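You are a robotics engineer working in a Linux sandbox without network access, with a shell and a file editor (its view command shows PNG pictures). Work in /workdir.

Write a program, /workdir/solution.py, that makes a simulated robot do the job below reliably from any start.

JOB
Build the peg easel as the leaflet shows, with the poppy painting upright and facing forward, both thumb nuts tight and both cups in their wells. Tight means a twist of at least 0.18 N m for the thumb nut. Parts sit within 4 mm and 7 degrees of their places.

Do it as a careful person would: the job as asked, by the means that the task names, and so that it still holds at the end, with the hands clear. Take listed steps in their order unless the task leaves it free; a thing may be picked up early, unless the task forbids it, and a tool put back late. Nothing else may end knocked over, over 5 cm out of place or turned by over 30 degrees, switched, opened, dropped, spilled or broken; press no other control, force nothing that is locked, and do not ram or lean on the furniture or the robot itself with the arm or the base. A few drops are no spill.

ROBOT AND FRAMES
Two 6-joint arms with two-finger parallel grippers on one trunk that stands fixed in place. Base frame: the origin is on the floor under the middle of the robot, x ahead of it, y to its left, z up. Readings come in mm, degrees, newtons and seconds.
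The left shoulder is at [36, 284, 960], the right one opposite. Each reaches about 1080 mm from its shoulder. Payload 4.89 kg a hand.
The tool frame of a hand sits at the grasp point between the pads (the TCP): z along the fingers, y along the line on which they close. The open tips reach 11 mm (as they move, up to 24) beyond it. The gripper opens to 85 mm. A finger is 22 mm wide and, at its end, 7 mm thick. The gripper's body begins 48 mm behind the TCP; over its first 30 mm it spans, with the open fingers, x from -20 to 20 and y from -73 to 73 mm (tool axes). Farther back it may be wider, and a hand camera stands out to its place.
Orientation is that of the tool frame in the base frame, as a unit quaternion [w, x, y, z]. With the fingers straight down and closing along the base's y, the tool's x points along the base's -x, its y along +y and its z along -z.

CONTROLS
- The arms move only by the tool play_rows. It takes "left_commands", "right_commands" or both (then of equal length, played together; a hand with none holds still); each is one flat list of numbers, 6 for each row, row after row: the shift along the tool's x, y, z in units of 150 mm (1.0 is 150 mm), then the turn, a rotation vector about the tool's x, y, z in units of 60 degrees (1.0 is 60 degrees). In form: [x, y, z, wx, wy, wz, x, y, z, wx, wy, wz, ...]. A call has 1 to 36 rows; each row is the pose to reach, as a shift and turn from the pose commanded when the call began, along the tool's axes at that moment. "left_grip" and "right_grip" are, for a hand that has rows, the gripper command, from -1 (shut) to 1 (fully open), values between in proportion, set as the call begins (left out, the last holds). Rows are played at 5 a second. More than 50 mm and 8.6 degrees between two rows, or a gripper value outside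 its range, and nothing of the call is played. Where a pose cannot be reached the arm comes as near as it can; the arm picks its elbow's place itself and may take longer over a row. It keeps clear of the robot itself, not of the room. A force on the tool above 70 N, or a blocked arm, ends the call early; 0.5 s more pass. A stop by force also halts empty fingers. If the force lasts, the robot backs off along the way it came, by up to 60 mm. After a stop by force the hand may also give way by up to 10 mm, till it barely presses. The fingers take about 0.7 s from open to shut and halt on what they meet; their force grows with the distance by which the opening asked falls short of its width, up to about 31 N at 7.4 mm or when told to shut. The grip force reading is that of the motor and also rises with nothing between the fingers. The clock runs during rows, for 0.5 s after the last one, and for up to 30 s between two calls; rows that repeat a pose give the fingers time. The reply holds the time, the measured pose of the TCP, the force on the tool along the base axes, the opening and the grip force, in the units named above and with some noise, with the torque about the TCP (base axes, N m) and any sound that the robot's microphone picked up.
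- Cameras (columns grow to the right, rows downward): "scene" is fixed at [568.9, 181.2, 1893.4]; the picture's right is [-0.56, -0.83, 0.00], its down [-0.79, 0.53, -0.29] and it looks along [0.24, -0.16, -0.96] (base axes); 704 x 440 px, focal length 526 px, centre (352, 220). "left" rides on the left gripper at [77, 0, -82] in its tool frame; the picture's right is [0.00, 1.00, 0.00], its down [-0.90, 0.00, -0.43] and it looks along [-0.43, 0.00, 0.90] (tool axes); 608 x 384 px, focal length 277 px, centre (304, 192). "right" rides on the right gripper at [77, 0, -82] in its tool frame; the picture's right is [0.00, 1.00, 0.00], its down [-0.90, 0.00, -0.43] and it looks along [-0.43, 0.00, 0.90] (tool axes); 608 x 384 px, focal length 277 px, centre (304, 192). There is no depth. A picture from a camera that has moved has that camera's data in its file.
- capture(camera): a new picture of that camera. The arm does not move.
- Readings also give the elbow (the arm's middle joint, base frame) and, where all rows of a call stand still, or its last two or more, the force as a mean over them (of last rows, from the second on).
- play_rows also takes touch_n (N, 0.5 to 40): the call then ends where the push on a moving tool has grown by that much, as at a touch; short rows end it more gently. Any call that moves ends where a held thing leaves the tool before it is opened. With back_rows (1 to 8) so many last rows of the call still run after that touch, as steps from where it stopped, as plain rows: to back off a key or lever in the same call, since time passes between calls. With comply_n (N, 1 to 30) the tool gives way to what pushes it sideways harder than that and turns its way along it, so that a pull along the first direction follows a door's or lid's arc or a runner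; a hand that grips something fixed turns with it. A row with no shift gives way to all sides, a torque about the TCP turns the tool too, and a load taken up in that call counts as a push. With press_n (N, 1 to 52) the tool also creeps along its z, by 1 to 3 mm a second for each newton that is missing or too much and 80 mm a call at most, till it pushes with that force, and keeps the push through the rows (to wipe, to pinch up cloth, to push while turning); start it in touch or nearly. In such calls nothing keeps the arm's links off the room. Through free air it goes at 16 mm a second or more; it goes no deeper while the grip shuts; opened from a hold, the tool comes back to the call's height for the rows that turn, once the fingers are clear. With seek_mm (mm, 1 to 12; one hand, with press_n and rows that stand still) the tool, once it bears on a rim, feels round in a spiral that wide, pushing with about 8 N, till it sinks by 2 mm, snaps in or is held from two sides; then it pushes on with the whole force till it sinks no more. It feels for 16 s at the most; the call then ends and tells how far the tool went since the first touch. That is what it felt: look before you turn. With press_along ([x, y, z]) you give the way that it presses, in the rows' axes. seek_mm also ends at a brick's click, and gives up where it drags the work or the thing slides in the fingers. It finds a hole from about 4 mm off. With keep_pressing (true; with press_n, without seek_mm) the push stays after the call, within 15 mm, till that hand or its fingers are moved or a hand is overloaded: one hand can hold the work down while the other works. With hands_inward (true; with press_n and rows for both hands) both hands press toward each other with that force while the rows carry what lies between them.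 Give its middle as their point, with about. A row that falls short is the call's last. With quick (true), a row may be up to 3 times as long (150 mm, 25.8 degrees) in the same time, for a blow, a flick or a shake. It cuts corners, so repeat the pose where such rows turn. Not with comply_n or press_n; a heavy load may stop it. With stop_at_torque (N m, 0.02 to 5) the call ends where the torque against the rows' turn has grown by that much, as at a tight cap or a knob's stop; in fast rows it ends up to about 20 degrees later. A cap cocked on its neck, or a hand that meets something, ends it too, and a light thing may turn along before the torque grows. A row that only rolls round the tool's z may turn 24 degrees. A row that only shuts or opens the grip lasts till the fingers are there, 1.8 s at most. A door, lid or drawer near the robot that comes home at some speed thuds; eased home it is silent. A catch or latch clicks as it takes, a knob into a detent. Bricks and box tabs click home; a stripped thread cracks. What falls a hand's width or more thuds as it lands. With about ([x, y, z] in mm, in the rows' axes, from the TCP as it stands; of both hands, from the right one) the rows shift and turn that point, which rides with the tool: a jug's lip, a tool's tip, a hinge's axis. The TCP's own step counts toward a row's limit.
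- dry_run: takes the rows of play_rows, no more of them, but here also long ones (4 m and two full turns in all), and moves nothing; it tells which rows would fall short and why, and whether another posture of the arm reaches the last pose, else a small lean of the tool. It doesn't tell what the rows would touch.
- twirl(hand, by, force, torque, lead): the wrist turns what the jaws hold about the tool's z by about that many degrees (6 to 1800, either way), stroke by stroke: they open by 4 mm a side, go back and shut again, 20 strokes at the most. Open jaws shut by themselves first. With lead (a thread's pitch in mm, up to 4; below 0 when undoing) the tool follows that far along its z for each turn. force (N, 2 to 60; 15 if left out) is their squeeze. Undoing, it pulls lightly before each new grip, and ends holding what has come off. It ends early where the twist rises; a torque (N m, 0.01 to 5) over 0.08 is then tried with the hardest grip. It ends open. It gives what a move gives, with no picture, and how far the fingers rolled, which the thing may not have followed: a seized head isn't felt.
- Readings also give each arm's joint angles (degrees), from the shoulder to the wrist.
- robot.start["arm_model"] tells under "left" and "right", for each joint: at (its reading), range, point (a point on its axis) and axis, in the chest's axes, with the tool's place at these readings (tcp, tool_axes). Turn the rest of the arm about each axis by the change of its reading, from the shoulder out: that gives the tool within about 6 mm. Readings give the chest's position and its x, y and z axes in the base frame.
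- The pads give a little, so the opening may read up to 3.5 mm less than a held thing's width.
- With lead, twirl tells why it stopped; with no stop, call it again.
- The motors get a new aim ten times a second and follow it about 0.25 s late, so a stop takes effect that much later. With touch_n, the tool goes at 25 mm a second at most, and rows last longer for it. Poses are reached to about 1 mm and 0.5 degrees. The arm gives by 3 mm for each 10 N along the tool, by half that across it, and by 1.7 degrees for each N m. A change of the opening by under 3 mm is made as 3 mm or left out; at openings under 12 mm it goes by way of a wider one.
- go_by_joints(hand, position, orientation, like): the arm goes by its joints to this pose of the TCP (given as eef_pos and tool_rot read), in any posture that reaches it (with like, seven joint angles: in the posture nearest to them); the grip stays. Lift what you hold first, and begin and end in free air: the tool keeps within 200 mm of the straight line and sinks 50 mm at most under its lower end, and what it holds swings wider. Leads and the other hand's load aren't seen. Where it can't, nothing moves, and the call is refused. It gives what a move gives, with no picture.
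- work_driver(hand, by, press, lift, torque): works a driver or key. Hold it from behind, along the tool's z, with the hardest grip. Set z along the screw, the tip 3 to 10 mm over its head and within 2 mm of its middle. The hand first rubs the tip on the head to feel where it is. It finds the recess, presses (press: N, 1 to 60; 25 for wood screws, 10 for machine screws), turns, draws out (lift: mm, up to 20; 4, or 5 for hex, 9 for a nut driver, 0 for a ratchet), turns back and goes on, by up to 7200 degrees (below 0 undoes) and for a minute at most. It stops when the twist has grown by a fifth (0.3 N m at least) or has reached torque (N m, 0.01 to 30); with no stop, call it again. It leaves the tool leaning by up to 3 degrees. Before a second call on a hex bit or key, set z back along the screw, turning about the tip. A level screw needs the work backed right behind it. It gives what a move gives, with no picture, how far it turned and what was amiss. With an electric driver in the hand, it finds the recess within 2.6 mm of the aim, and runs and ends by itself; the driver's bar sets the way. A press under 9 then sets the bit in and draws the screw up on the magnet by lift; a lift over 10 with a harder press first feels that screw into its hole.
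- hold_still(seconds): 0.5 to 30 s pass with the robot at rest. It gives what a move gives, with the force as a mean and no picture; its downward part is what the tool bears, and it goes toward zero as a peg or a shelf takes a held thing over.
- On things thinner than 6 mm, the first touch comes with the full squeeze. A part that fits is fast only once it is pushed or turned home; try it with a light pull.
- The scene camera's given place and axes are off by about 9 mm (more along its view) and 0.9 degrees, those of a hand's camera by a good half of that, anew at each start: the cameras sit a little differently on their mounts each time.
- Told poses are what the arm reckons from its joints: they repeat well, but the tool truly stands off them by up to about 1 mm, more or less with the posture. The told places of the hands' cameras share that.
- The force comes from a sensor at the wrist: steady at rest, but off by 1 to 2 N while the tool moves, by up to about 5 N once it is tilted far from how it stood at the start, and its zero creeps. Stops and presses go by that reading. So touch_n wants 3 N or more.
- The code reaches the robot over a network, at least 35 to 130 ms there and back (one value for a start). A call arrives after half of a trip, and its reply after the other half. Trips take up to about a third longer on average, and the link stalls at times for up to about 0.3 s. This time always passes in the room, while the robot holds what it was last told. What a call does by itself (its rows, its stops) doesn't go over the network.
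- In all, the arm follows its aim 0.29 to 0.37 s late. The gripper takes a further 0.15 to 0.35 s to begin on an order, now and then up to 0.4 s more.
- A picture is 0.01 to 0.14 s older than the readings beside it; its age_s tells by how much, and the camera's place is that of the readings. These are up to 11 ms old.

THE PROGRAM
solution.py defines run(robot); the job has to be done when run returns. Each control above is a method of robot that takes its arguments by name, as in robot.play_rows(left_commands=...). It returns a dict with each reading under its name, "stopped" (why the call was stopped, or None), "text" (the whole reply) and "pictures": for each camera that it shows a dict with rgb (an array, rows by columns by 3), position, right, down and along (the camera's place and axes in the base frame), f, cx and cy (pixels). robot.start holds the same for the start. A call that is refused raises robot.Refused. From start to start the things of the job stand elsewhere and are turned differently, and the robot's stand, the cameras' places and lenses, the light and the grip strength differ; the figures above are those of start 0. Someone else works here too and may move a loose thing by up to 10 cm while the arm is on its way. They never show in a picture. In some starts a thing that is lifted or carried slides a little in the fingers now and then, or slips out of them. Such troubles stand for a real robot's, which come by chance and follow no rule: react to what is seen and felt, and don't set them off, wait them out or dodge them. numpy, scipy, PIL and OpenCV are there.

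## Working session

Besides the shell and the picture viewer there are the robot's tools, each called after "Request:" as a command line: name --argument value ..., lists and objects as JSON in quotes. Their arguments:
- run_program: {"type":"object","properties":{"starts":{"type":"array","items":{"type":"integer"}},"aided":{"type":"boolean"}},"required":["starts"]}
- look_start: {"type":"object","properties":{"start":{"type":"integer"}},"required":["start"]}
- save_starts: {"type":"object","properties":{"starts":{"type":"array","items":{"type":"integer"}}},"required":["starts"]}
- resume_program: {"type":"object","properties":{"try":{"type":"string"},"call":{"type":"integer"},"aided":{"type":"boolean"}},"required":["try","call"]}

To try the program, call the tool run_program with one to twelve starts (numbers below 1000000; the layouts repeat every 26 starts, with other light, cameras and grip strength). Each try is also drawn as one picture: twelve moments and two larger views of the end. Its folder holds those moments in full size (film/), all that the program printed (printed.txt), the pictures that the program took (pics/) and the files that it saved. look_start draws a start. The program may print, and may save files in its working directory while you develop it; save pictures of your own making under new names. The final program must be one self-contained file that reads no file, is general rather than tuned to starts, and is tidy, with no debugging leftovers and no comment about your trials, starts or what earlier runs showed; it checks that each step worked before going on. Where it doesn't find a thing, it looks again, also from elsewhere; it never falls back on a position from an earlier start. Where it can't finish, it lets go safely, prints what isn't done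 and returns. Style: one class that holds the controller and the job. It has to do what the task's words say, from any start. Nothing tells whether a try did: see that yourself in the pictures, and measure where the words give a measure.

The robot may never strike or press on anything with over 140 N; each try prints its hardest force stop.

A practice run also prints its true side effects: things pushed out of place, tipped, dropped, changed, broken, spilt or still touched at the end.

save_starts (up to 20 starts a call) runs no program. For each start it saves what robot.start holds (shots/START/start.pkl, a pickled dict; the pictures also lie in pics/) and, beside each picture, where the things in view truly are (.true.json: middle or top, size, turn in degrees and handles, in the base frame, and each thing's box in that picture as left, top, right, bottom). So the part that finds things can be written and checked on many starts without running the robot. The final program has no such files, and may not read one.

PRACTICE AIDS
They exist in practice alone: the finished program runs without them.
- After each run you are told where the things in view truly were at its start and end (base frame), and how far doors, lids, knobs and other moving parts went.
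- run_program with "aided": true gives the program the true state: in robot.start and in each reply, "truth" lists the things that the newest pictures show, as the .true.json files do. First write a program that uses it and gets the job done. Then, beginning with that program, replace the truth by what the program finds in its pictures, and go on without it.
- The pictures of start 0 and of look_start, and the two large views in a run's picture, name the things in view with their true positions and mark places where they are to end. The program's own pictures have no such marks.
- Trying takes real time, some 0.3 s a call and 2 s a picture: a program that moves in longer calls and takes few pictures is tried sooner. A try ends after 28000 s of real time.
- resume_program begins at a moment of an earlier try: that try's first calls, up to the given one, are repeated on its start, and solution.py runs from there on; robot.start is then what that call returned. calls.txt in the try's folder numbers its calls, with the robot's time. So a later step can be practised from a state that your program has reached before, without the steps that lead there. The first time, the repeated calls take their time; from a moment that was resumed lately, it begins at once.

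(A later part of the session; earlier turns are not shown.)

View /workdir/runs/036_start60/film.png

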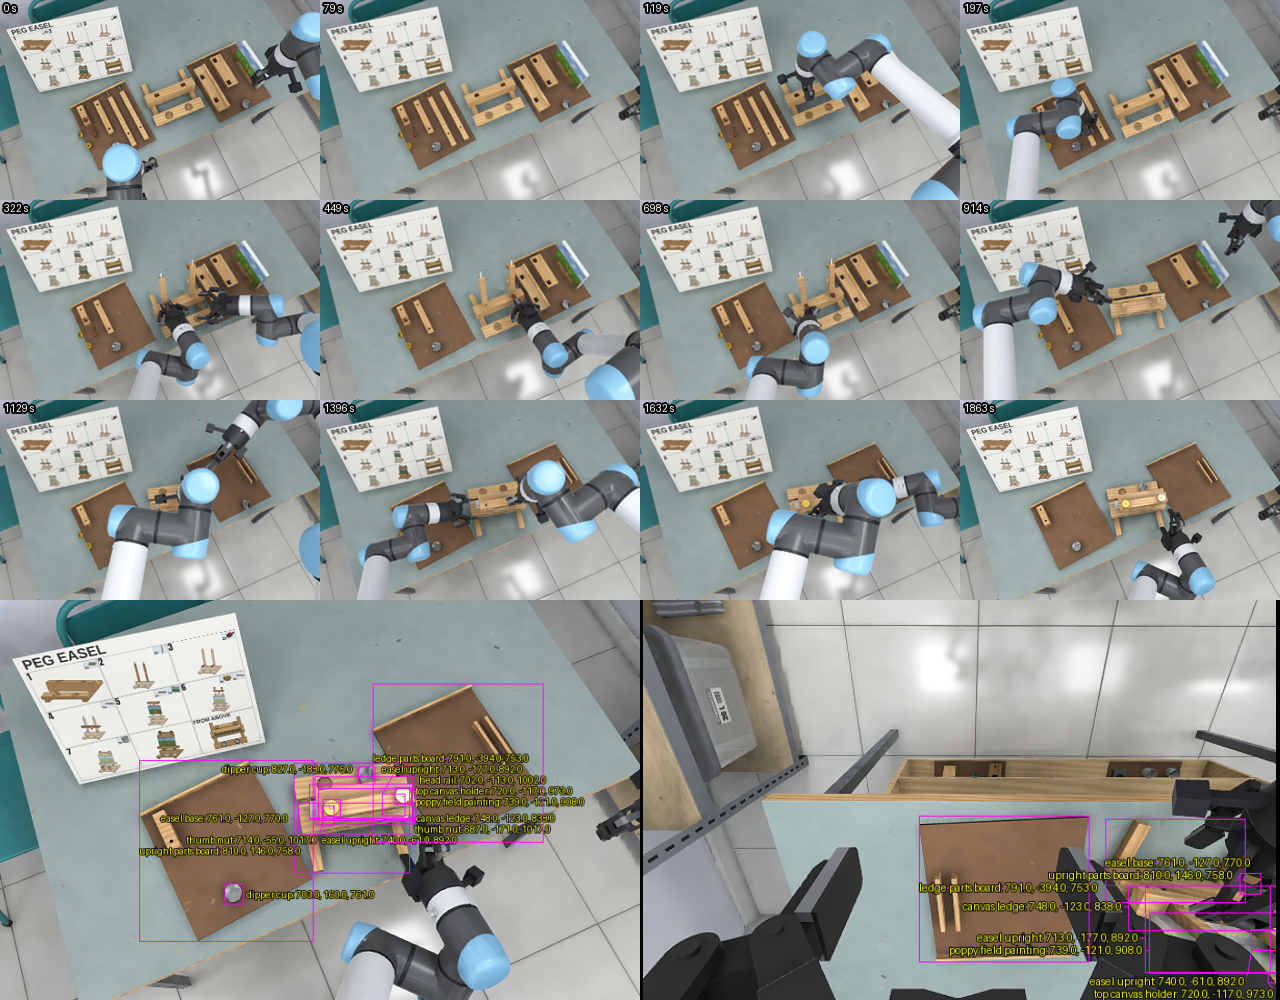

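```bash
cd /workdir && wc -l src/*.py && cat src/10_head.py src/20_arm.py
```

```text
   434 src/10_head.py
   350 src/20_arm.py
   206 src/30_see.py
   239 src/40_find.py
   176 src/50_look.py
   174 src/60_plan.py
   180 src/70_hand.py
   285 src/75_mount.py
   101 src/77_nut.py
   158 src/80_job.py
  2303 total
"""Builds the peg easel of the leaflet with two arms, their hand cameras and their force sensors.

Lengths are in mm, angles in degrees, poses are 4 x 4 matrices. The base is first set with its front
to the robot, for the uprights and the pegs, and then turned round, so that its top leans into reach.
Parts are found by fitting the edges of their models to the pictures.
"""
from functools import lru_cache
from itertools import islice, product
from types import SimpleNamespace as Record

import cv2
import numpy as np
from scipy.sparse.csgraph import dijkstra
from scipy.spatial.transform import Rotation

EYE = np.eye(4)
UP = np.array([0.0, 0.0, 1.0])
SIDES = {"left": 1, "right": -1}
OTHER = {"left": "right", "right": "left"}


# ---------------------------------------------------------------- poses

def shift(x=0.0, y=0.0, z=0.0):
    pose = np.eye(4)
    pose[:3, 3] = x, y, z
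    return pose


def spin(vector):
    pose = np.eye(4)
    pose[:3, :3] = Rotation.from_rotvec(np.radians(vector)).as_matrix()
    return pose


def turn(axis, degrees):
    return spin(np.eye(3)["xyz".index(axis)] * degrees)


def twist(vector):
    return shift(*vector[:3]) @ spin(vector[3:])


def untwist(pose):
    return np.r_[pose[:3, 3], np.degrees(Rotation.from_matrix(pose[:3, :3]).as_rotvec())]


def inverse(pose):
    return np.linalg.inv(pose)


def carry(pose, points):
    return np.asarray(points, float) @ pose[:3, :3].T + pose[:3, 3]


def length(vectors):
    return np.linalg.norm(vectors, axis=-1)


def unit(vectors):
    vectors = np.asarray(vectors, float)
    return vectors / np.maximum(length(vectors), 1e-9)[..., None]


def frame(origin, z, y):
    """The pose at origin with this z axis, and its y axis as near to y as can be."""
    pose = np.eye(4)
    z = unit(z)
    x = unit(np.cross(y, z))
    pose[:3] = np.c_[x, np.cross(z, x), z, origin]
    return pose


def angle(a, b):
    return np.degrees(np.arccos(np.clip(unit(a) @ unit(b), -1, 1)))


def apart(a, b):
    """Distance and angle between two poses."""
    step = untwist(inverse(a) @ b)
    return length(step[:3]), length(step[3:])


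DOWN = turn("y", 180)


# ---------------------------------------------------------------- solids

def box(low, high, place=EYE):
    low, high = np.array(low, float), np.array(high, float)
    return place @ shift(*(low + high) / 2), (high - low) / 2


def rod(bottom, top, radius, place=EYE):
    return place @ shift(z=(bottom + top) / 2), np.array([radius, radius, (top - bottom) / 2])


def dots(points):
    """Points as balls: rows of centre and radius."""
    return np.c_[points, np.zeros(len(points))]


def ring(radius, count):
    """Points, tangents and outward normals of a circle about z."""
    a = (np.arange(count) + 0.5) * 2 * np.pi / count
    out = np.c_[np.cos(a), np.sin(a), 0 * a]
    return out * radius, np.cross(UP, out), out


def round_hole(place, diameter):
    points, tangents, out = ring(diameter / 2, 12 if diameter < 20 else 28)
    return carry(place, points), tangents @ place[:3, :3].T, -out @ place[:3, :3].T, place[:3, 2]


def square_hole(place, width, depth):
    points, tangents = [], []
    for quarter, (half, off) in enumerate([(width / 2, depth / 2), (depth / 2, width / 2)] * 2):
        side = place @ turn("z", 90 * quarter)
        points.append(carry(side, [[t * half, -off, 0] for t in (-0.7, -0.25, 0.25, 0.7)]))
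        tangents.append(np.tile(side[:3, 0], (4, 1)))
    points, tangents = np.vstack(points), np.vstack(tangents)
    return points, tangents, np.cross(place[:3, 2], tangents), place[:3, 2]


def box_edges(place, half):
    """Rows of point, tangent, both face normals and both face widths along the edges of a box."""
    rows = []
    for k in range(3):
        i, j = (k + 1) % 3, (k + 2) % 3
        count = int(np.clip(half[k] / 2, 3, 44))
        for a, b in ((-1, -1), (-1, 1), (1, -1), (1, 1)):
            for t in (np.arange(count) + 0.5) / count * 2 - 1:
                point = np.zeros(3)
                point[[k, i, j]] = t * (half[k] - 1), a * half[i], b * half[j]
                rows.append(np.r_[carry(place, point), place[:3, k], a * place[:3, i], b * place[:3, j],
                                  2 * half[j], 2 * half[i]])
    return np.array(rows)


def rod_edges(place, half, eye):
    """The same rows for the rims of a rod and for its sides as seen from eye."""
    radius, height = half[0], half[2]
    points, tangents, out = ring(radius, 24 if radius > 5 else 8)
    sizes = np.tile([2 * height, 2 * radius], (len(out), 1))
    rows = [np.c_[points + s * height * UP, tangents, out, 0 * out + s * UP, sizes] for s in (-1, 1)]
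    eye = carry(inverse(place), eye)
    if length(eye[:2]) > radius * 1.05:
        for s in (-1, 1):
            a = np.arctan2(eye[1], eye[0]) + s * np.arccos(radius / length(eye[:2]))
            side = np.array([np.cos(a), np.sin(a), 0])
            to_eye = unit(eye * [1, 1, 0] - radius * side)
            rows += [np.r_[radius * side + z * UP, UP, side + to_eye, side - to_eye, 99, 99][None]
                     for z in np.linspace(1.5 - height, height - 1.5, int(0.8 * height)) if height > 2.5]
    rows = np.vstack(rows)
    rows[:, :12] = (rows[:, :12].reshape(-1, 4, 3) @ place[:3, :3].T).reshape(-1, 12)
    rows[:, :3] += place[:3, 3]
    return rows


def crossing(points, eye, place, half, is_rod=False):
    """At which shares of their way to eye the points enter a solid and leave it."""
    back = inverse(place)
    start = carry(back, points)
    way = carry(back, eye) - start
    way[np.abs(way) < 1e-9] = 1e-9
    a, b = (-half - start) / way, (half - start) / way
    enter, leave = np.minimum(a, b).max(1), np.maximum(a, b).min(1)
    if is_rod:
        square = (way[:, :2] ** 2).sum(1)
        middle = -(start[:, :2] * way[:, :2]).sum(1) / square
        chord = np.sqrt(np.maximum(middle ** 2 - ((start[:, :2] ** 2).sum(1) - half[0] ** 2) / square, 0))
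        enter, leave = np.maximum(enter, middle - chord), np.minimum(leave, middle + chord)
    return np.maximum(enter, 0), np.minimum(leave, 1)


def hidden(points, eye, place, half, is_rod=False):
    """Which points the solid hides from eye."""
    return np.less(*crossing(points, eye, place, half - 0.25, is_rod))


def gleaming(points, eye, up):
    """Which points are hidden by a cup where it looks grey: in its mouth and where it mirrors what is above."""
    enter, leave = crossing(points, eye, *CUP.solids[0])
    surface, sight = points + leave[:, None] * (eye - points), unit(points - eye)
    normals = np.where(np.abs(surface[:, 2:] - 15) > 14.9, UP, unit(surface * [1, 1, 0]))
    mirrored = sight - 2 * (sight * normals).sum(1)[:, None] * normals
    return (enter < leave) & ((surface[:, 2] > 29.9) | ((mirrored * up).sum(1) > 0))


def distances(points, place, half, is_rod=False):
    """Distances from a solid's surface, negative inside."""
    local = np.abs((points - place[:3, 3]) @ place[:3, :3])
    over = np.stack([length(local[..., :2]) - half[0], local[..., 2] - half[2]], -1) if is_rod else local - half
    return length(np.maximum(over, 0)) + np.minimum(over.max(-1), 0)


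def resting(attitude, cloud, middle):
    """The pose in this attitude that has middle over the origin and the lowest point of cloud at height 0."""
    return shift(*-carry(attitude, middle)[:2], -carry(attitude, cloud)[:, 2].min()) @ attitude


def shape(name, boxes=(), rods=(), holes=(), rests=(EYE,), lays=(), twins=(EYE,), colour="wood", enough=0.68):
    """A model: its solids, the edges that a picture shows, how it may be found lying (best first), how else
    it can be laid and its equivalent poses."""
    edges, cloud = [np.zeros((0, 14))], []
    for k, (place, half) in enumerate(boxes):
        rows = box_edges(place, half)
        for other in list(boxes[:k]) + list(boxes[k + 1:]):
            rows = rows[distances(rows[:, :3], *other) > 0.3]
        edges.append(rows)
        cloud += [rows[::3, :3], carry(place, half * (np.indices((2, 2, 2)).reshape(3, -1).T * 2 - 1))]
    for place, half in rods:
        cloud += [carry(place, ring(half[0], 12)[0] + z * half[2] * UP) for z in (-1, 0, 1)]
    cloud = np.vstack(cloud)
    middle = (cloud.min(0) + cloud.max(0)) / 2
    rests, lays = ([resting(attitude, cloud, middle) for attitude in group] for group in (rests, [rests[0], *lays]))
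    return Record(name=name, boxes=boxes, rods=rods, holes=holes, edges=np.vstack(edges), cloud=cloud, middle=middle,
                  radius=length(cloud - middle).max(), rests=rests, lays=lays, twins=twins, colour=colour,
                  round=not boxes, solids=[(*s, False) for s in boxes] + [(*s, True) for s in rods], grasps=[],
                  enough=enough)


def outline(model, eye, focal):
    """Points, tangents, outward directions and kinds (0 crease, 1 silhouette, 2 hole) of the visible edges."""
    rows = np.vstack([model.edges] + [rod_edges(place, half, eye) for place, half in model.rods])
    is_open = model is CUP and unit(eye - 30 * UP)[2] > 0.3
    rows = rows[rows[:, 2] < 23] if is_open else rows
    sight = eye - rows[:, :3]
    facing = np.c_[(sight * rows[:, 6:9]).sum(1), (sight * rows[:, 9:12]).sum(1)]
    pixels = focal * facing * rows[:, 12:] / (sight ** 2).sum(1)[:, None]
    seen = (facing > 0).any(1) & ~((facing > 0).all(1) & (pixels.min(1) < 2.5))
    rows, facing = rows[seen], facing[seen]
    parts = [(rows[:, :3], rows[:, 3:6], rows[:, 6:9] + rows[:, 9:12], 1 - (facing > 0).all(1))]
    for points, tangents, out, normal in model.holes:
        if unit(eye - points[0]) @ normal > 0.3:
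            parts.append((points, tangents, out, np.full(len(points), 2)))
    points, tangents, out, kinds = (np.concatenate(p) for p in zip(*parts))
    seen = ~np.any([hidden(points, eye, *solid) for solid in model.solids], axis=0)
    if model is CUP:
        points[kinds < 2, :2] *= 0.962 + 0.0028 * points[kinds < 2, 2:]
    if is_open:
        floor, along, outward = ring(15.45, 28)
        inside = length((floor + (eye - floor) * 29 / (eye[2] - 1))[:, :2]) < 14.5
        seen = np.r_[seen & ((kinds == 2) | (inside.sum() < 9)), inside]
        parts = (points, tangents, out, kinds), (floor + UP, along, outward, np.zeros(len(floor), int))
        points, tangents, out, kinds = (np.concatenate(p) for p in zip(*parts))
    return points[seen], tangents[seen], out[seen], kinds[seen]


# ---------------------------------------------------------------- the hand

LENS = frame([76.6, 0, -81.6], [-0.4302, 0, 0.9027], [-0.9027, 0, -0.4302])
SIGHT = frame([0, 0, 12], [0, 0, 12] - LENS[:3, 3], [0, 1, 0])
COMPLIANCE = np.array([0.15, 0.15, 0.3])


def tip(gap):
    """How far the fingertips reach beyond the TCP at this opening."""
    return np.sqrt(57.15 ** 2 - (gap / 2 - 6) ** 2) - 33.15


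@lru_cache(maxsize=None)
def hand_balls(gap):
    """Rows of centre and radius of balls that fill the hand, in the tool frame."""
    y, z = gap / 2, tip(gap)
    knuckle = -68 - 20 * (gap / 85) ** 2
    finger = [(x, y + 3.5, z - d, 3.5) for x in (-7.5, 0, 7.5) for d in (3.5, 11, 19, 27, 34)]
    finger += [(x, y + t, z, 0) for x in (-11, 11) for t in (0, 7)]
    finger += [(x, y + 7.5, z - d, 6) for x in (-5, 5) for d in (13, 23, 33)]
    finger += [(x, y + 10, z - 48, 11) for x in (-9, 9)] + [(x, y / 2 + 11, z / 2 - 65, 11) for x in (-9, 9)]
    finger += [(0, y + 23, z - 52, 13), (0, y / 2 + 40, (z - 52 + knuckle) / 2, 14), (0, 56, knuckle, 14),
               (0, 13, -68, 21), (0, 22, -88, 22), (84, 7, -98, 19)]
    finger = np.array(finger, float)
    body = [(0, 0, -d, 42) for d in (122, 148, 175, 205)] + [(0, 0, -242, 50), (0, 0, -265, 48),
                                                             (-44, 0, -102, 25), (55, 0, -115, 10)]
    return np.vstack([finger, finger * [1, -1, 1, 1], body])


def span(gap):
    """Points in the space between the fingers, in the tool frame."""
    return np.array([(0, y * gap, tip(gap) - d) for y in (-0.3, -0.1, 0.1, 0.3) for d in (6, 22, 38)])


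# Shares of the shoulder, the elbow and the wrist's three corners in a ball's centre, and its radius.
ARM_BALLS = np.array([(1 - t, t, -1, 1, 0, 70) for t in (0.3, 0.5, 0.7, 0.85, 1)]
                     + [(0, 1 - t, t, 0, 0, 62 - 16 * t) for t in np.linspace(0, 1, 10)]
                     + [(0, 0, 1 - t, t, 0, 50) for t in (-0.2, 0.3, 0.65, 1)]
                     + [(0, 0, 0, 1 - t, t, 48) for t in (-0.25, 0.5)])


def finger_mask(gap, lens, picture):
    """Where a hand's picture shows its own fingers."""
    y, z = gap / 2, tip(gap)
    pieces = [[(11.5, y - 0.3, z + 0.5), (11.5, y + 8, z + 0.5), (11.5, y - 0.3, z - 38), (11.5, y + 8, z - 38)],
              [(11, y + 2, z - 6), (11, y + 14, z - 6), (11, y + 2, z - 45), (11, y + 16, z - 45)],
              [(20, y + 1, z - 38), (20, y + 18, z - 38), (20, 2, -70), (20, 22, -70)],
              [(15, y + 8, z - 38), (15, y + 33, z - 43), (15, 70, -72), (15, y + 8, z - 60)]]
    mask = np.zeros(picture.rgb.shape[:2], np.uint8)
    for piece in pieces:
        corners = np.vstack([piece, np.array(piece) * [-1, 1, 1]])
        for side in (1, -1):
            pixels = project(picture, lens, corners * [1, side, 1])[0]
            cv2.fillConvexPoly(mask, cv2.convexHull(np.int32(np.round(pixels))), 1)
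    return mask


def pinch(point, tilt, width, place=EYE, cost=0.0):
    """Both grasps whose fingertips end at point, closing along y and leaning by tilt from -z, in the axes of place."""
    tool = place @ shift(*point) @ turn("y", 180 + tilt) @ shift(z=-tip(width))
    return [Record(pose=tool @ turn("z", roll), width=width, cost=cost) for roll in (0, 180)]


def pinches(place, width, depth, spots, tilts):
    """Grasps on a bar along place's x whose top is at place; spots and tilts map values to their costs."""
    grasps = []
    for spot, spot_cost in spots.items():
        for tilt, tilt_cost in tilts.items():
            sin = np.sin(np.radians(tilt))
            point = [spot - min(depth, 20) / 2 * sin, 0, 11 * abs(sin) - depth]
            grasps += pinch(point, tilt, width, place, spot_cost + tilt_cost)
    return grasps


def leaning(*tilts, each=0.03):
    return {sign * tilt: each * tilt for tilt in tilts for sign in (1, -1)}


# ---------------------------------------------------------------- the kit

LEAN = 12.0
MAST = shift(0, 14.6, 55) @ turn("x", -LEAN)
FOOTPRINT = np.array([110.0, 103.0, 300.0])
SOCKET_DEPTH = 36.0
PEG_HEAD = 17.4
BOARD_THICKNESS = 6.0
THREAD_LENGTH, THREAD_PITCH = 7.0, 1.0
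NUT_TORQUE = 0.27
NUT_OPENING, LEDGE_OPENING = 34, 68
STROKE = 167.0
EASY_REACH, FULL_REACH = 800.0, 830.0
STEEP, LEVEL = (45, 60, 72), (65, 80, 90)
ALL_ROUND = [turn("z", a) for a in range(0, 360, 15)]
ON_END = [turn("y", 90), turn("y", -90)]
< truncated lines 356-510 >
...(joints < arm.limits[:, 1] - 2.5)).all(-1)
        allowed &= (joints[..., 2] < 145) & (joints[..., 3] > 25) & (joints[..., 4] > 24) & (joints[..., 4] < 140)
        return joints, np.where(allowed, arm.upper + arm.fore - span - 3, -99.0)

    def skeleton(self, side, joints):
        """The tool's poses at these joint angles, and the ends of the arm's links."""
        arm, sign = self.links[side], SIDES[side]
        heading, shoulder, elbow, pitch, swing, roll = np.radians(joints).T[..., None]
        ahead = np.cos(heading) * [1, 0, 0] - sign * np.sin(heading) * [0, 1, 0]
        across = np.cos(heading) * [0, 1, 0] + sign * np.sin(heading) * [1, 0, 0]
        upper, fore, link, normal = (np.sin(a) * ahead + np.cos(a) * UP for a in (
            shoulder, shoulder + elbow, shoulder + elbow - pitch + np.pi / 2, shoulder + elbow - pitch + np.pi))
        bend = arm.root + arm.upper * upper
        end = bend + arm.fore * fore
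        knuckle = end + arm.offset * across
        z = np.sin(swing) * normal - sign * np.cos(swing) * across
        out = np.cos(swing) * normal + sign * np.sin(swing) * across
        x, y = -np.cos(roll) * link - np.sin(roll) * out, sign * (np.cos(roll) * out - np.sin(roll) * link)
        poses = np.tile(EYE, z.shape[:-1] + (1, 1))
        poses[..., :3, :] = np.stack([x, y, z, knuckle + arm.wrist * link + arm.hand * z], -1)
        return poses, np.stack([arm.root + 0 * bend, bend, end, knuckle, knuckle + arm.wrist * link], -2)

    def arm_balls(self, side, pose):
        """Balls that fill the arm behind the hand."""
        ends = self.skeleton(side, self.solve_joints(side, pose)[0])[1]
        return np.c_[ARM_BALLS[:, :5] @ ends, ARM_BALLS[:, 5]]

    # ------------------------------------------------------------ readings and calls

    def tool(self, side):
        pose = shift(*self.reading[side + "_eef_pos"])
        pose[:3, :3] = Rotation.from_quat(np.roll(self.reading[side + "_tool_rot"], -1)).as_matrix()
        return pose

    def gap(self, side):
        return float(np.clip(self.reading[side + "_finger_gap"], 0, 85))

    def force(self, side):
        return np.array(self.reading[side + "_force"], float)

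    def call(self, control, **arguments):
        try:
            reply = getattr(self.robot, control)(**arguments)
        except self.robot.Refused as refusal:
            raise Setback(f"{control} was refused: {refusal}") from None
        self.reading.update(reply)
        for side, thing in self.held.items():
            if thing:
                thing.pose = self.tool(side) @ thing.grip
        return reply

    def play(self, side, poses, gap=None, **options):
        """Plays tool poses as rows, in as many calls as it takes; tells why it stopped, if it did."""
        poses = list(poses)
        if gap is not None:
            options[side + "_grip"] = float(np.clip(gap / 42.5 - 1, -1, 1))
        while poses:
            rows = np.array([untwist(inverse(self.aim[side]) @ pose) for pose in poses[:36]])
            too_far = np.flatnonzero(length(rows[:, 3:]) > 100)
            rows = rows[:too_far[0]] if len(too_far) else rows
            commands = (rows / [150, 150, 150, 60, 60, 60]).ravel().tolist()
            reply = self.call("play_rows", **{side + "_commands": commands}, **options)
            self.aim[side], poses = poses[len(rows) - 1], poses[len(rows):]
            short = "out of reach" in reply["text"] and max(apart(self.tool(side), self.aim[side])) > 2
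            stopped = "the arm leant on something" if "leant on" in reply["text"] else reply["stopped"]
            if stopped or short or "press_n" in options or "comply_n" in options:
                self.aim[side] = self.tool(side)
            if stopped:
                return stopped
            if short:
                raise Setback(f"the {side} hand fell short of its goal")
        return None

    def line(self, side, goal, step=25.0, **options):
        """Moves the tool straight to goal, by step mm a row."""
        self.make_way(side, [goal])
        start = self.aim[side]
        way = untwist(inverse(start) @ goal)
        count = int(np.ceil(max(length(way[:3]) / step, length(way[3:]) / min(step / 3, 6), 0.5)))
        return self.play(side, [start @ twist(way * (k + 1) / count) for k in range(count)], **options)

    def ease(self, side, free):
        """Takes the push off a tool that has given way under it; free is the force that it read without a push."""
        tool = self.tool(side)
        push = (self.force(side) - free) @ tool[:3, :3]
        self.aim[side] = tool
        if length(push) > 4:
            self.aim[side] = tool @ shift(*-push * COMPLIANCE)
            self.play(side, [tool] * 2)
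            self.aim[side] = self.tool(side)

    def set_gap(self, side, gap):
        if gap == 0 or abs(gap - self.gap(side)) > 3:
            self.play(side, [self.aim[side]] * 2, gap)

    # ------------------------------------------------------------ clearance and free moves

    def body(self, side, pose, gap, load=None):
        """Balls that fill an arm with its tool at pose, and points of its load (a model and its grip)."""
        hand = hand_balls(round(gap))
        balls = [np.c_[carry(pose, hand[:, :3]), hand[:, 3]], self.arm_balls(side, pose)]
        if load:
            balls.append(dots(carry(pose @ load[1], load[0])))
        return np.vstack(balls)

    def load(self, side):
        thing = self.held[side]
        return thing and (carry(inverse(thing.pose), self.cloud(thing)), thing.grip)

    def family(self, thing):
        """A thing with all that is mounted on it."""
        return [thing] + [t for t in self.things if t.seat is not None and thing.model is BASE]

    def cloud(self, thing):
        return np.vstack([carry(self.where(t), t.model.cloud) for t in self.family(thing)])

    def where(self, thing):
        return thing.pose if thing.seat is None else self.base.pose @ thing.seat

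    def room(self, balls, without=(), ground=1):
        """The least distance of balls from the things, the leaflet and (times ground) the table and its boards."""
        centres, radii = balls[:, :3], balls[:, 3]
        height = centres[:, 2] - self.table.height
        before = np.maximum(self.table.near - centres[:, 0], 0) if self.table.near else 0
        least = ground * (np.where(before > 0, np.hypot(np.maximum(height, 0), before), height) - radii).min()
        if self.table.far:
            behind = (self.table.far + 0.55 * height - centres[:, 0]) * 0.87 - radii
            least = min(least, np.maximum(behind, height - 290 - radii).min())
        return self.room_among(balls, without, least, ground)

    def room_among(self, balls, without, least=50.0, ground=1):
        """The least distance of balls from the things, if it is under least."""
        centres, radii = balls[:, :3], balls[:, 3]
        for thing in self.things:
            if any(thing is t for t in without):
                continue
            pose = self.where(thing)
            near = length(centres - carry(pose, thing.model.middle)) - radii - thing.model.radius < least
            if near.any():
                for place, half, is_rod in thing.model.solids:
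                    gap = (distances(centres[near], pose @ place, half, is_rod) - radii[near]).min()
                    least = min(least, gap * (ground if thing.model is BOARD else 1))
        return least

    def other_arm(self, side, pose=None):
        """Balls for the other arm and its load, where it is or with its tool at pose."""
        other = OTHER[side]
        balls = self.body(other, self.aim[other] if pose is None else pose, self.gap(other), self.load(other))
        return balls[(balls[:, 3] > 10) | (np.arange(len(balls)) % 4 == 0)]

    def between(self, balls, other):
        """The least distance between the balls of two arms, less the berth that the robot gives to its big links."""
        some = balls[(balls[:, 3] > 10) | (np.arange(len(balls)) % 4 == 0)]
        mine, its = (radii + np.clip(2 * (radii - 42), 0, 30) for radii in (some[:, 3], other[:, 3]))
        return (length(some[:, None, :3] - other[:, :3]) - mine[:, None] - its).min()

    def free_room(self, side, pose, other, gap=None):
        """The clearance from everything else of an arm and what it holds, or the space between its empty fingers."""
        gap = self.gap(side) if gap is None else gap
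        balls = self.body(side, pose, gap, self.load(side) or (span(gap), EYE))
        return min(self.between(balls, other) - 15, self.room(balls, self.family(self.held[side]) if self.held[side] else ()))

    def arm_room(self, side, poses):
        """How far an arm stays from the other one with its tool at these poses."""
        other = self.other_arm(side)
        return min(self.between(self.body(side, pose, self.gap(side), self.load(side)), other) for pose in poses)

    def make_way(self, side, poses):
        """Sends the other arm aside if this one would come too near to it at one of these poses."""
        if self.arm_room(side, poses) < 10 and not self.park(OTHER[side]) and self.arm_room(side, poses) < 0:
            raise Setback("the arms block each other")

    def joint_leg(self, side, a, b, step):
        """Tool poses from joints a to joints b, easing in and out."""
        rough = self.skeleton(side, np.linspace(a, b, 9))[0]
        shifts = length(np.diff(rough[:, :3, 3], axis=0))
        turns = np.degrees(np.arccos(np.clip(((rough[1:, :3, :3] * rough[:-1, :3, :3]).sum((1, 2)) - 1) / 2, -1, 1)))
        count = int(np.ceil(8 * max(shifts.max() / step, turns.max() / min(step / 5, 7), 1 / 8)))
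        speeds = np.r_[0.35, 0.7, np.ones(count - 1), 0.7, 0.35]
        return self.skeleton(side, a + np.outer(np.cumsum(speeds) / speeds.sum(), b - a))[0]

    def corners(self, side, start, goal):
        """Poses by way of which the tool might get round what stands between start and goal."""
        a, b = self.solve_joints(side, [start, goal])[0]
        poses = [shift(z=h) @ pose @ shift(x, 0, -z) for pose in (start, goal)
                 for x, z, h in ((0, 45, 0), (0, 100, 0), (0, 90, 80), (50, 70, 0))]
        middles = list(self.skeleton(side, np.linspace(a, b, 5)[1:-1])[0])
        rests = [self.rest_pose(side) @ turn("z", roll) for roll in (0, 90, -90)]
        for pose in [start, goal] + middles + rests:
            inward = unit((self.links[side].root - pose[:3, 3]) * [1, 1, 0])
            moves = (50, 0), (120, 0), (200, 0), (280, 0), (110, 70), (200, 70), (290, 70), (260, 160), (40, 150)
            poses += [shift(*h * UP + d * inward) @ pose for h, d in moves]
        return poses

    def route(self, side, goal, margin=6):
        """Joint angles of the corners of a clear way to goal, or None. A load stays low and over the table if it can."""
        start, other, thing = self.aim[side], self.other_arm(side), self.held[side]
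        ends = [self.free_room(side, pose, other) for pose in (start, goal)]
        if self.solve_joints(side, goal)[1] < 0 or ends[1] < 0:
            return None

        def is_clear(pose):
            gone = length(pose[:3, 3] - [start[:3, 3], goal[:3, 3]])
            wanted = min(margin, *(0.8 * np.minimum(ends, 15) - 1 + margin / 130 * gone + 0.2 * np.minimum(ends, 0)))
            return self.free_room(side, pose, other) >= wanted

        def is_open(a, b):
            poses = self.joint_leg(side, a, b, 22)
            return all(is_clear(poses[k]) for k in sorted(range(len(poses)), key=lambda k: -((k + 1) & -(k + 1))))

        joints = self.solve_joints(side, [start, goal])[0]
        if is_open(*joints):
            return joints
        poses = self.corners(side, start, goal)
        poses = [start, goal] + [p for p, spare in zip(poses, self.solve_joints(side, poses)[1]) if spare > 0 and is_clear(p)]
        joints = self.solve_joints(side, poses)[0]
        costs = length((joints[:, None] - joints) * [1, 1, 0.6, 0.4, 0.4, 0.3]) + 4
        if thing:
            x, _, z = np.array([carry(pose @ thing.grip, thing.model.middle) for pose in poses]).T
            costs += np.clip(self.table.near + 50 - x, 0, 60) + 0.03 * (z - self.table.height)
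        tried = set()
        while len(tried) < 300:
            before = dijkstra(costs, indices=0, return_predecessors=True)[1]
            if before[1] < 0:
                return None
            way = [1]
            while way[0]:
                way.insert(0, before[way[0]])
            for leg in [leg for leg in zip(way, way[1:]) if leg not in tried]:
                tried.add(leg)
                if not is_open(*joints[list(leg)]):
                    costs[leg] = np.inf
                    break
            else:
                return joints[way]
        return None

    def travel(self, side, goal, gap=None):
        """Takes the tool to goal by a clear way, sending the other arm aside if need be."""
        if gap is not None and gap < self.gap(side):
            self.set_gap(side, gap)
            if self.gap(side) > gap + 5:
                self.draw_back(side, 85)
                raise Setback("something stands between the fingers")
        for margin, aside in ((20, False), (20, not self.held[OTHER[side]]), (6, False), (6, True)):
            if aside:
                self.park_other(side)
            way = self.route(side, goal, margin)
            if way is not None:
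                break
        else:
            raise Setback(f"no clear way for the {side} hand")
        self.follow(side, way)
        if gap is not None:
            self.set_gap(side, gap)

    def follow(self, side, way):
        """Moves an arm through the corners of a route."""
        for a, b in zip(way, way[1:]):
            stopped = self.play(side, self.joint_leg(side, a, b, 28 if self.held[side] else 42))
            if stopped:
                raise Setback(f"the {side} arm was stopped: {stopped}")
            miss = apart(self.tool(side), self.aim[side])[0]
            if miss > 2:
                meant, self.aim[side] = self.aim[side], self.tool(side)
                if miss > 15 or self.line(side, meant, step=8):
                    raise Setback(f"the {side} hand fell short of its goal")

    def rest_pose(self, side):
        return shift(500, 470 * SIDES[side], self.table.height + 300) @ DOWN

    def park(self, side):
        """Takes an arm aside; tells whether it is there."""
        goal = self.rest_pose(side)
        if apart(self.aim[side], goal)[0] < 12:
            return True
        for margin in (20, 6):
            way = self.route(side, goal, margin)
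            if way is not None:
                self.follow(side, way)
                return True
        return False

    def park_other(self, side):
        """Takes the other arm aside, and this one first if it is in the way."""
        if not self.park(OTHER[side]) and not (self.park(side) and self.park(OTHER[side])):
            raise Setback("the arms block each other")
```

```bash
cd /workdir && sed -n 352,434p src/10_head.py; sed -n 1,80p src/20_arm.py
```

```text
    "upright", [box((-10, -8, 0), (10, 8, 240))], [rod(240, 270, 2.5)],
    [round_hole(turn("x", 90 * s) @ shift(0, 56 * s, 8), 7) for s in (1, -1)],
    rests=[turn("x", -90), turn("y", 90)], lays=[turn("y", 90)], twins=[EYE, turn("z", 180)])
LEDGE = shape(
    "ledge", [box((-110, -27, 0), (110, 27, 20)), box((-110, -27, 20), (110, -17.5, 29))],
    holes=[square_hole(shift(x, 11, z) @ turn("x", a), 20.7, 16.6) for x in (-60, 60) for z, a in ((20, 0), (0, 180))],
    rests=[EYE, turn("x", 169), turn("x", 90), turn("x", -90)], lays=ON_END)
HOLDER = shape(
    "holder", [box((-80, -27, 9), (80, 27, 23)), box((-80, -27, 0), (80, -19.5, 9)), box((-80, 20, 0), (80, 27, 9))],
    holes=[square_hole(shift(x, 11, z) @ turn("x", a), 20.7, 16.6) for x in (-60, 60) for z, a in ((23, 0), (9, 180))],
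    rests=[turn("x", a) for a in (0, 180, 90, -90)], lays=ON_END)
RAIL = shape(
    "rail", [box((-80, -12, 0), (80, 12, 16))],
    holes=[round_hole(shift(x, 0, z) @ turn("x", a), 8.6) for x in (-60, 60) for z, a in ((16, 0), (0, 180))],
    rests=[EYE, turn("x", 90)], lays=ON_END, twins=[EYE, turn("z", 180)])
PAINTING = shape("painting", [box((-90, -8, 0), (90, 8, 130))], colour="canvas", enough=0.35)
PEG = shape("peg", rods=[rod(0, PEG_HEAD, 7.7), rod(-23.5, 0, 2.7), rod(-26, -23.5, 1.7)],
            rests=[turn("y", 90), EYE, turn("y", 180)], twins=ALL_ROUND, colour="red", enough=0.5)
NUT = shape("nut", rods=[rod(5, 14, 12.7), rod(0, 5, 7.7)],
            holes=[round_hole(shift(z=14), 6), round_hole(turn("x", 180), 7.8)],
            rests=[EYE, turn("y", 40), turn("y", 90), turn("y", 180)], lays=[turn("y", 90)], twins=ALL_ROUND,
            colour="brass", enough=0.48)
CUP = shape("cup", rods=[rod(0, 30, 16.6)], holes=[round_hole(shift(z=30), 34.1)],
            rests=[EYE, turn("y", 20), turn("y", 90)], lays=[turn("y", 90)], twins=ALL_ROUND, colour="metal",
            enough=0.55)
BLOCK = shape("peg block", [box((-40.5, -13, 0), (40.5, 13, 30))],
              holes=[round_hole(shift(x, 0, 30), 7) for x in (-27, 27)], enough=0.6)
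RACK = shape("rack", [box((-60, y - 6, 0), (60, y + 6, 20)) for y in (-15, 15)])
BOARD = shape("parts board", [box((-150, -130, 0), (150, 130, BOARD_THICKNESS)),
                              box((140, -130, BOARD_THICKNESS), (150, 130, 18))], colour="board", enough=0.58)
STOCK = [(BASE, 1), (BOARD, 2), (LEDGE, 1), (HOLDER, 1), (PAINTING, 1), (UPRIGHT, 2), (RAIL, 1), (BLOCK, 1),
         (CUP, 2), (NUT, 2), (PEG, 2)]

BASE.grasps = (pinches(MAST, 38, 30, {0: 0}, leaning(0, 15, 30))
               + pinches(shift(0, -78.5, 30), 48, 20, {0: 1}, leaning(0, 15, 30, 45)))
UPRIGHT.grasps = pinches(frame([0, -8, 0], [0, -1, 0], [-1, 0, 0]), 20, 13.5,
                         {65: 0, 80: 0.3, 100: 0.8, 120: 1.5}, leaning(0, 8, 18, 30, each=0.02))
UPRIGHT.grasps += pinches(frame([10, 0, 0], [1, 0, 0], [0, -1, 0]), 16, 16, {80: 2, 110: 2.5}, leaning(0, 20, 40, each=0.02))
for end in (1, -1):
    LEDGE.grasps += pinches(shift(z=20), 54, 17.5, {95 * end: 0}, {end * t: 0.01 * t for t in (20, 30, 40)})
LEDGE.grasps += pinches(shift(z=20), 54, 17.5, {0: 0}, leaning(0, 20))
HOLDER.grasps = pinches(shift(z=23), 54, 20, {0: 0, -15: 0.5, 15: 0.5}, leaning(0, 10, 20, 30))
RAIL.grasps = pinches(shift(z=16), 24, 13.5, {0: 0, -20: 0.5, 20: 0.5}, leaning(0, 15, 30))
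for bar, (y, z, roll, width, depth) in (
        [(LEDGE, s) for s in ((0, 20, 0, 54, 17), (0, 0, 180, 54, 16), (-27, 14.5, 90, 29, 20), (27, 10, -90, 20, 20))]
        + [(HOLDER, s) for s in ((0, 23, 0, 54, 20), (0, 0, 180, 54, 20), (-27, 11.5, 90, 23, 20), (27, 11.5, -90, 23, 20))]
        + [(RAIL, s) for s in ((0, 16, 0, 24, 13.5), (-12, 8, 90, 16, 20))]):
    for end in (1, -1):
        bar.grasps += pinches(shift(0, y, z) @ turn("x", roll), width, depth, {end * (bar.cloud[:, 0].max() - 25): 4},
                              {end * 45: 0})
PAINTING.grasps = pinches(shift(z=130), 16, 17, {0: 0, -15: 0.5, 15: 0.5}, leaning(0, 10, 20, 30))
for tilt in (0, 20, 40, 55, 65, 80):
    PEG.grasps += pinch([min(11 * np.cos(np.radians(tilt)) - 6, 0.5) * (tilt > 45) - 2 * (25 < tilt < 45), 0, 3.5],
                        tilt, 16, cost=0.015 * tilt)
for off, depth in product((0, -5, 5), (6, 4)):
    PEG.grasps += pinch([off, -4, -depth], 0, 44, turn("x", 90), cost=5 - depth / 2)
for (spot, width), tilt in product(((9, 16), (3, 16), (-3, 16), (-13, 5.4)), (70, 90, 110)):
    PEG.grasps += pinch([11 * abs(np.cos(np.radians(tilt))) - 5.5, 0, spot], tilt, width, cost=3 - spot / 15)
PEG.grasps += pinch([-3, 0, 8], 130, 16, cost=3)
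NUT.grasps = pinch([0, 0, 3], 0, 26) + pinch([-8, 0, 9], 90, 26, cost=2) + pinch([0, 0, 11.5], 180, 26, cost=2)
for tilt, point in ((25, [-3, 0, 7.2]), (45, [-3, 0, 10.3]), (55, [-3, 0, 11.5]), (135, [-3, 0, 4])):
    NUT.grasps += pinch(point, tilt, 26, cost=1)
NUT_GRASP = pinch([0, 0, 5], 0, 26)[0].pose
for tilt in (0, 10, 20, 35, 50):
    sin = np.sin(np.radians(tilt))
    CUP.grasps += pinch([-8 * sin, 0, 14 + 8 * sin], tilt, 34, cost=0.03 * tilt)
for tilt, point in ((40, [-5, 0, 12]), (90, [-7, 0, 15]), (130, [-6, 0, 13]), (140, [-5, 0, 14]), (180, [0, 0, 16])):
    CUP.grasps += pinch(point, tilt, 34, cost=2)


# ---------------------------------------------------------------- pictures

def project(picture, lens, points):
    """Pixels and depths of points, seen from the pose lens."""
    local = (np.asarray(points, float) - lens[:3, 3]) @ lens[:3, :3]
    return picture.centre + picture.f * local[..., :2] / np.maximum(local[..., 2:], 1), local[..., 2]


def sample(image, pixels):
    pixels = np.float32(pixels)
    return cv2.remap(image, pixels[..., 0], pixels[..., 1], cv2.INTER_CUBIC, borderMode=cv2.BORDER_REPLICATE)


def blobs(image, radius):
    """By how much each cell outshines all pairs of opposite cells this far away: lines and edges get nothing."""
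    padded, (rows, columns) = np.pad(image, radius, mode="edge"), image.shape
    around = np.array([padded[i:i + rows, j:j + columns] for i, j, _ in np.int32(ring(radius, 24)[0] + radius + 0.5)])
    return image - np.minimum(around[:12], around[12:]).max(0)


class Setback(Exception):
    """A step did not work out."""


TROUBLES = Setback, ArithmeticError, LookupError, ValueError, cv2.error


class EaselBuilder:
    def __init__(self, robot):
        self.robot = robot
        self.reading = dict(robot.start)
        self.random = np.random.default_rng(0)
        self.links = {side: self.measure_links(side) for side in SIDES}
        self.aim = {side: self.tool(side) for side in SIDES}
        self.mount = {side: np.eye(4) for side in SIDES}
        self.held = {side: None for side in SIDES}
        self.things, self.lost = [], []
        self.base = self.site = self.yaw = None
        self.doubt = 0
        self.tasks = self.leaflet()
        self.table = Record(height=740.0, near=None, far=None)

    # ------------------------------------------------------------ kinematics

    def measure_links(self, side):
        model = self.robot.start["arm_model"][side]
        point, across = np.array(model["point"], float), np.array(model["axis"][1], float)
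        flat = point - np.outer(point @ across, across)
        down = np.array(model["tool_axes"][2], float)
        wrist = point[5] + unit(model["axis"][5]) * (unit(model["axis"][5]) @ (point[6] - point[5]))
        return Record(root=point[0] + self.robot.start["chest position"], upper=length(flat[3] - flat[1]),
                      fore=length(flat[4] - flat[3]), offset=(wrist - point[0]) @ across,
                      wrist=length(wrist - point[5]), hand=(model["tcp"] - wrist) @ down,
                      limits=np.delete(np.array(model["range"], float), 2, axis=0))

    def solve_joints(self, side, poses):
        """Joint angles for tool poses, and how many mm of reach are to spare (negative: out of reach)."""
        arm, sign = self.links[side], SIDES[side]
        poses = np.asarray(poses)
        x, z = poses[..., :3, 0], poses[..., :3, 2]
        wrist = poses[..., :3, 3] - arm.hand * z - arm.root
        heading = np.arctan2(wrist[..., 1], wrist[..., 0])
        heading = heading - np.arcsin(np.clip(arm.offset / length(wrist[..., :2]), -1, 1))
        ahead = np.stack([np.cos(heading), np.sin(heading), 0 * heading], -1)
        across = np.cross(UP, ahead)
        link = unit(np.cross(z, across))
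        end = wrist - arm.wrist * link
        out, up = (end * ahead).sum(-1), end[..., 2]
        span = np.hypot(out, up)
        elbow = np.arccos(np.clip((span ** 2 - arm.upper ** 2 - arm.fore ** 2) / (2 * arm.upper * arm.fore), -1, 1))
        shoulder = np.arctan2(out, up) - np.arctan2(arm.fore * np.sin(elbow), arm.upper + arm.fore * np.cos(elbow))
        pitch = shoulder + elbow + np.pi / 2 - np.arctan2((link * ahead).sum(-1), link[..., 2])
        swing = np.arccos(np.clip(-sign * (z * across).sum(-1), -1, 1))
        roll = -sign * np.arctan2((np.cross(x, link) * z).sum(-1), -(link * x).sum(-1))
        joints = np.degrees(np.stack([-sign * heading, shoulder, elbow, pitch, swing, roll], -1))
        joints[..., 3] = (joints[..., 3] + 75) % 360 - 75
        allowed = ((joints > arm.limits[:, 0] + 2.5) & (joints < arm.limits[:, 1] - 2.5)).all(-1)
        allowed &= (joints[..., 2] < 145) & (joints[..., 3] > 25) & (joints[..., 4] > 24) & (joints[..., 4] < 140)
        return joints, np.where(allowed, arm.upper + arm.fore - span - 3, -99.0)

    def skeleton(self, side, joints):
        """The tool's poses at these joint angles, and the ends of the arm's links."""
        arm, sign = self.links[side], SIDES[side]
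        heading, shoulder, elbow, pitch, swing, roll = np.radians(joints).T[..., None]
        ahead = np.cos(heading) * [1, 0, 0] - sign * np.sin(heading) * [0, 1, 0]
        across = np.cos(heading) * [0, 1, 0] + sign * np.sin(heading) * [1, 0, 0]
        upper, fore, link, normal = (np.sin(a) * ahead + np.cos(a) * UP for a in (
            shoulder, shoulder + elbow, shoulder + elbow - pitch + np.pi / 2, shoulder + elbow - pitch + np.pi))
        bend = arm.root + arm.upper * upper
        end = bend + arm.fore * fore
        knuckle = end + arm.offset * across
        z = np.sin(swing) * normal - sign * np.cos(swing) * across
        out = np.cos(swing) * normal + sign * np.sin(swing) * across
```

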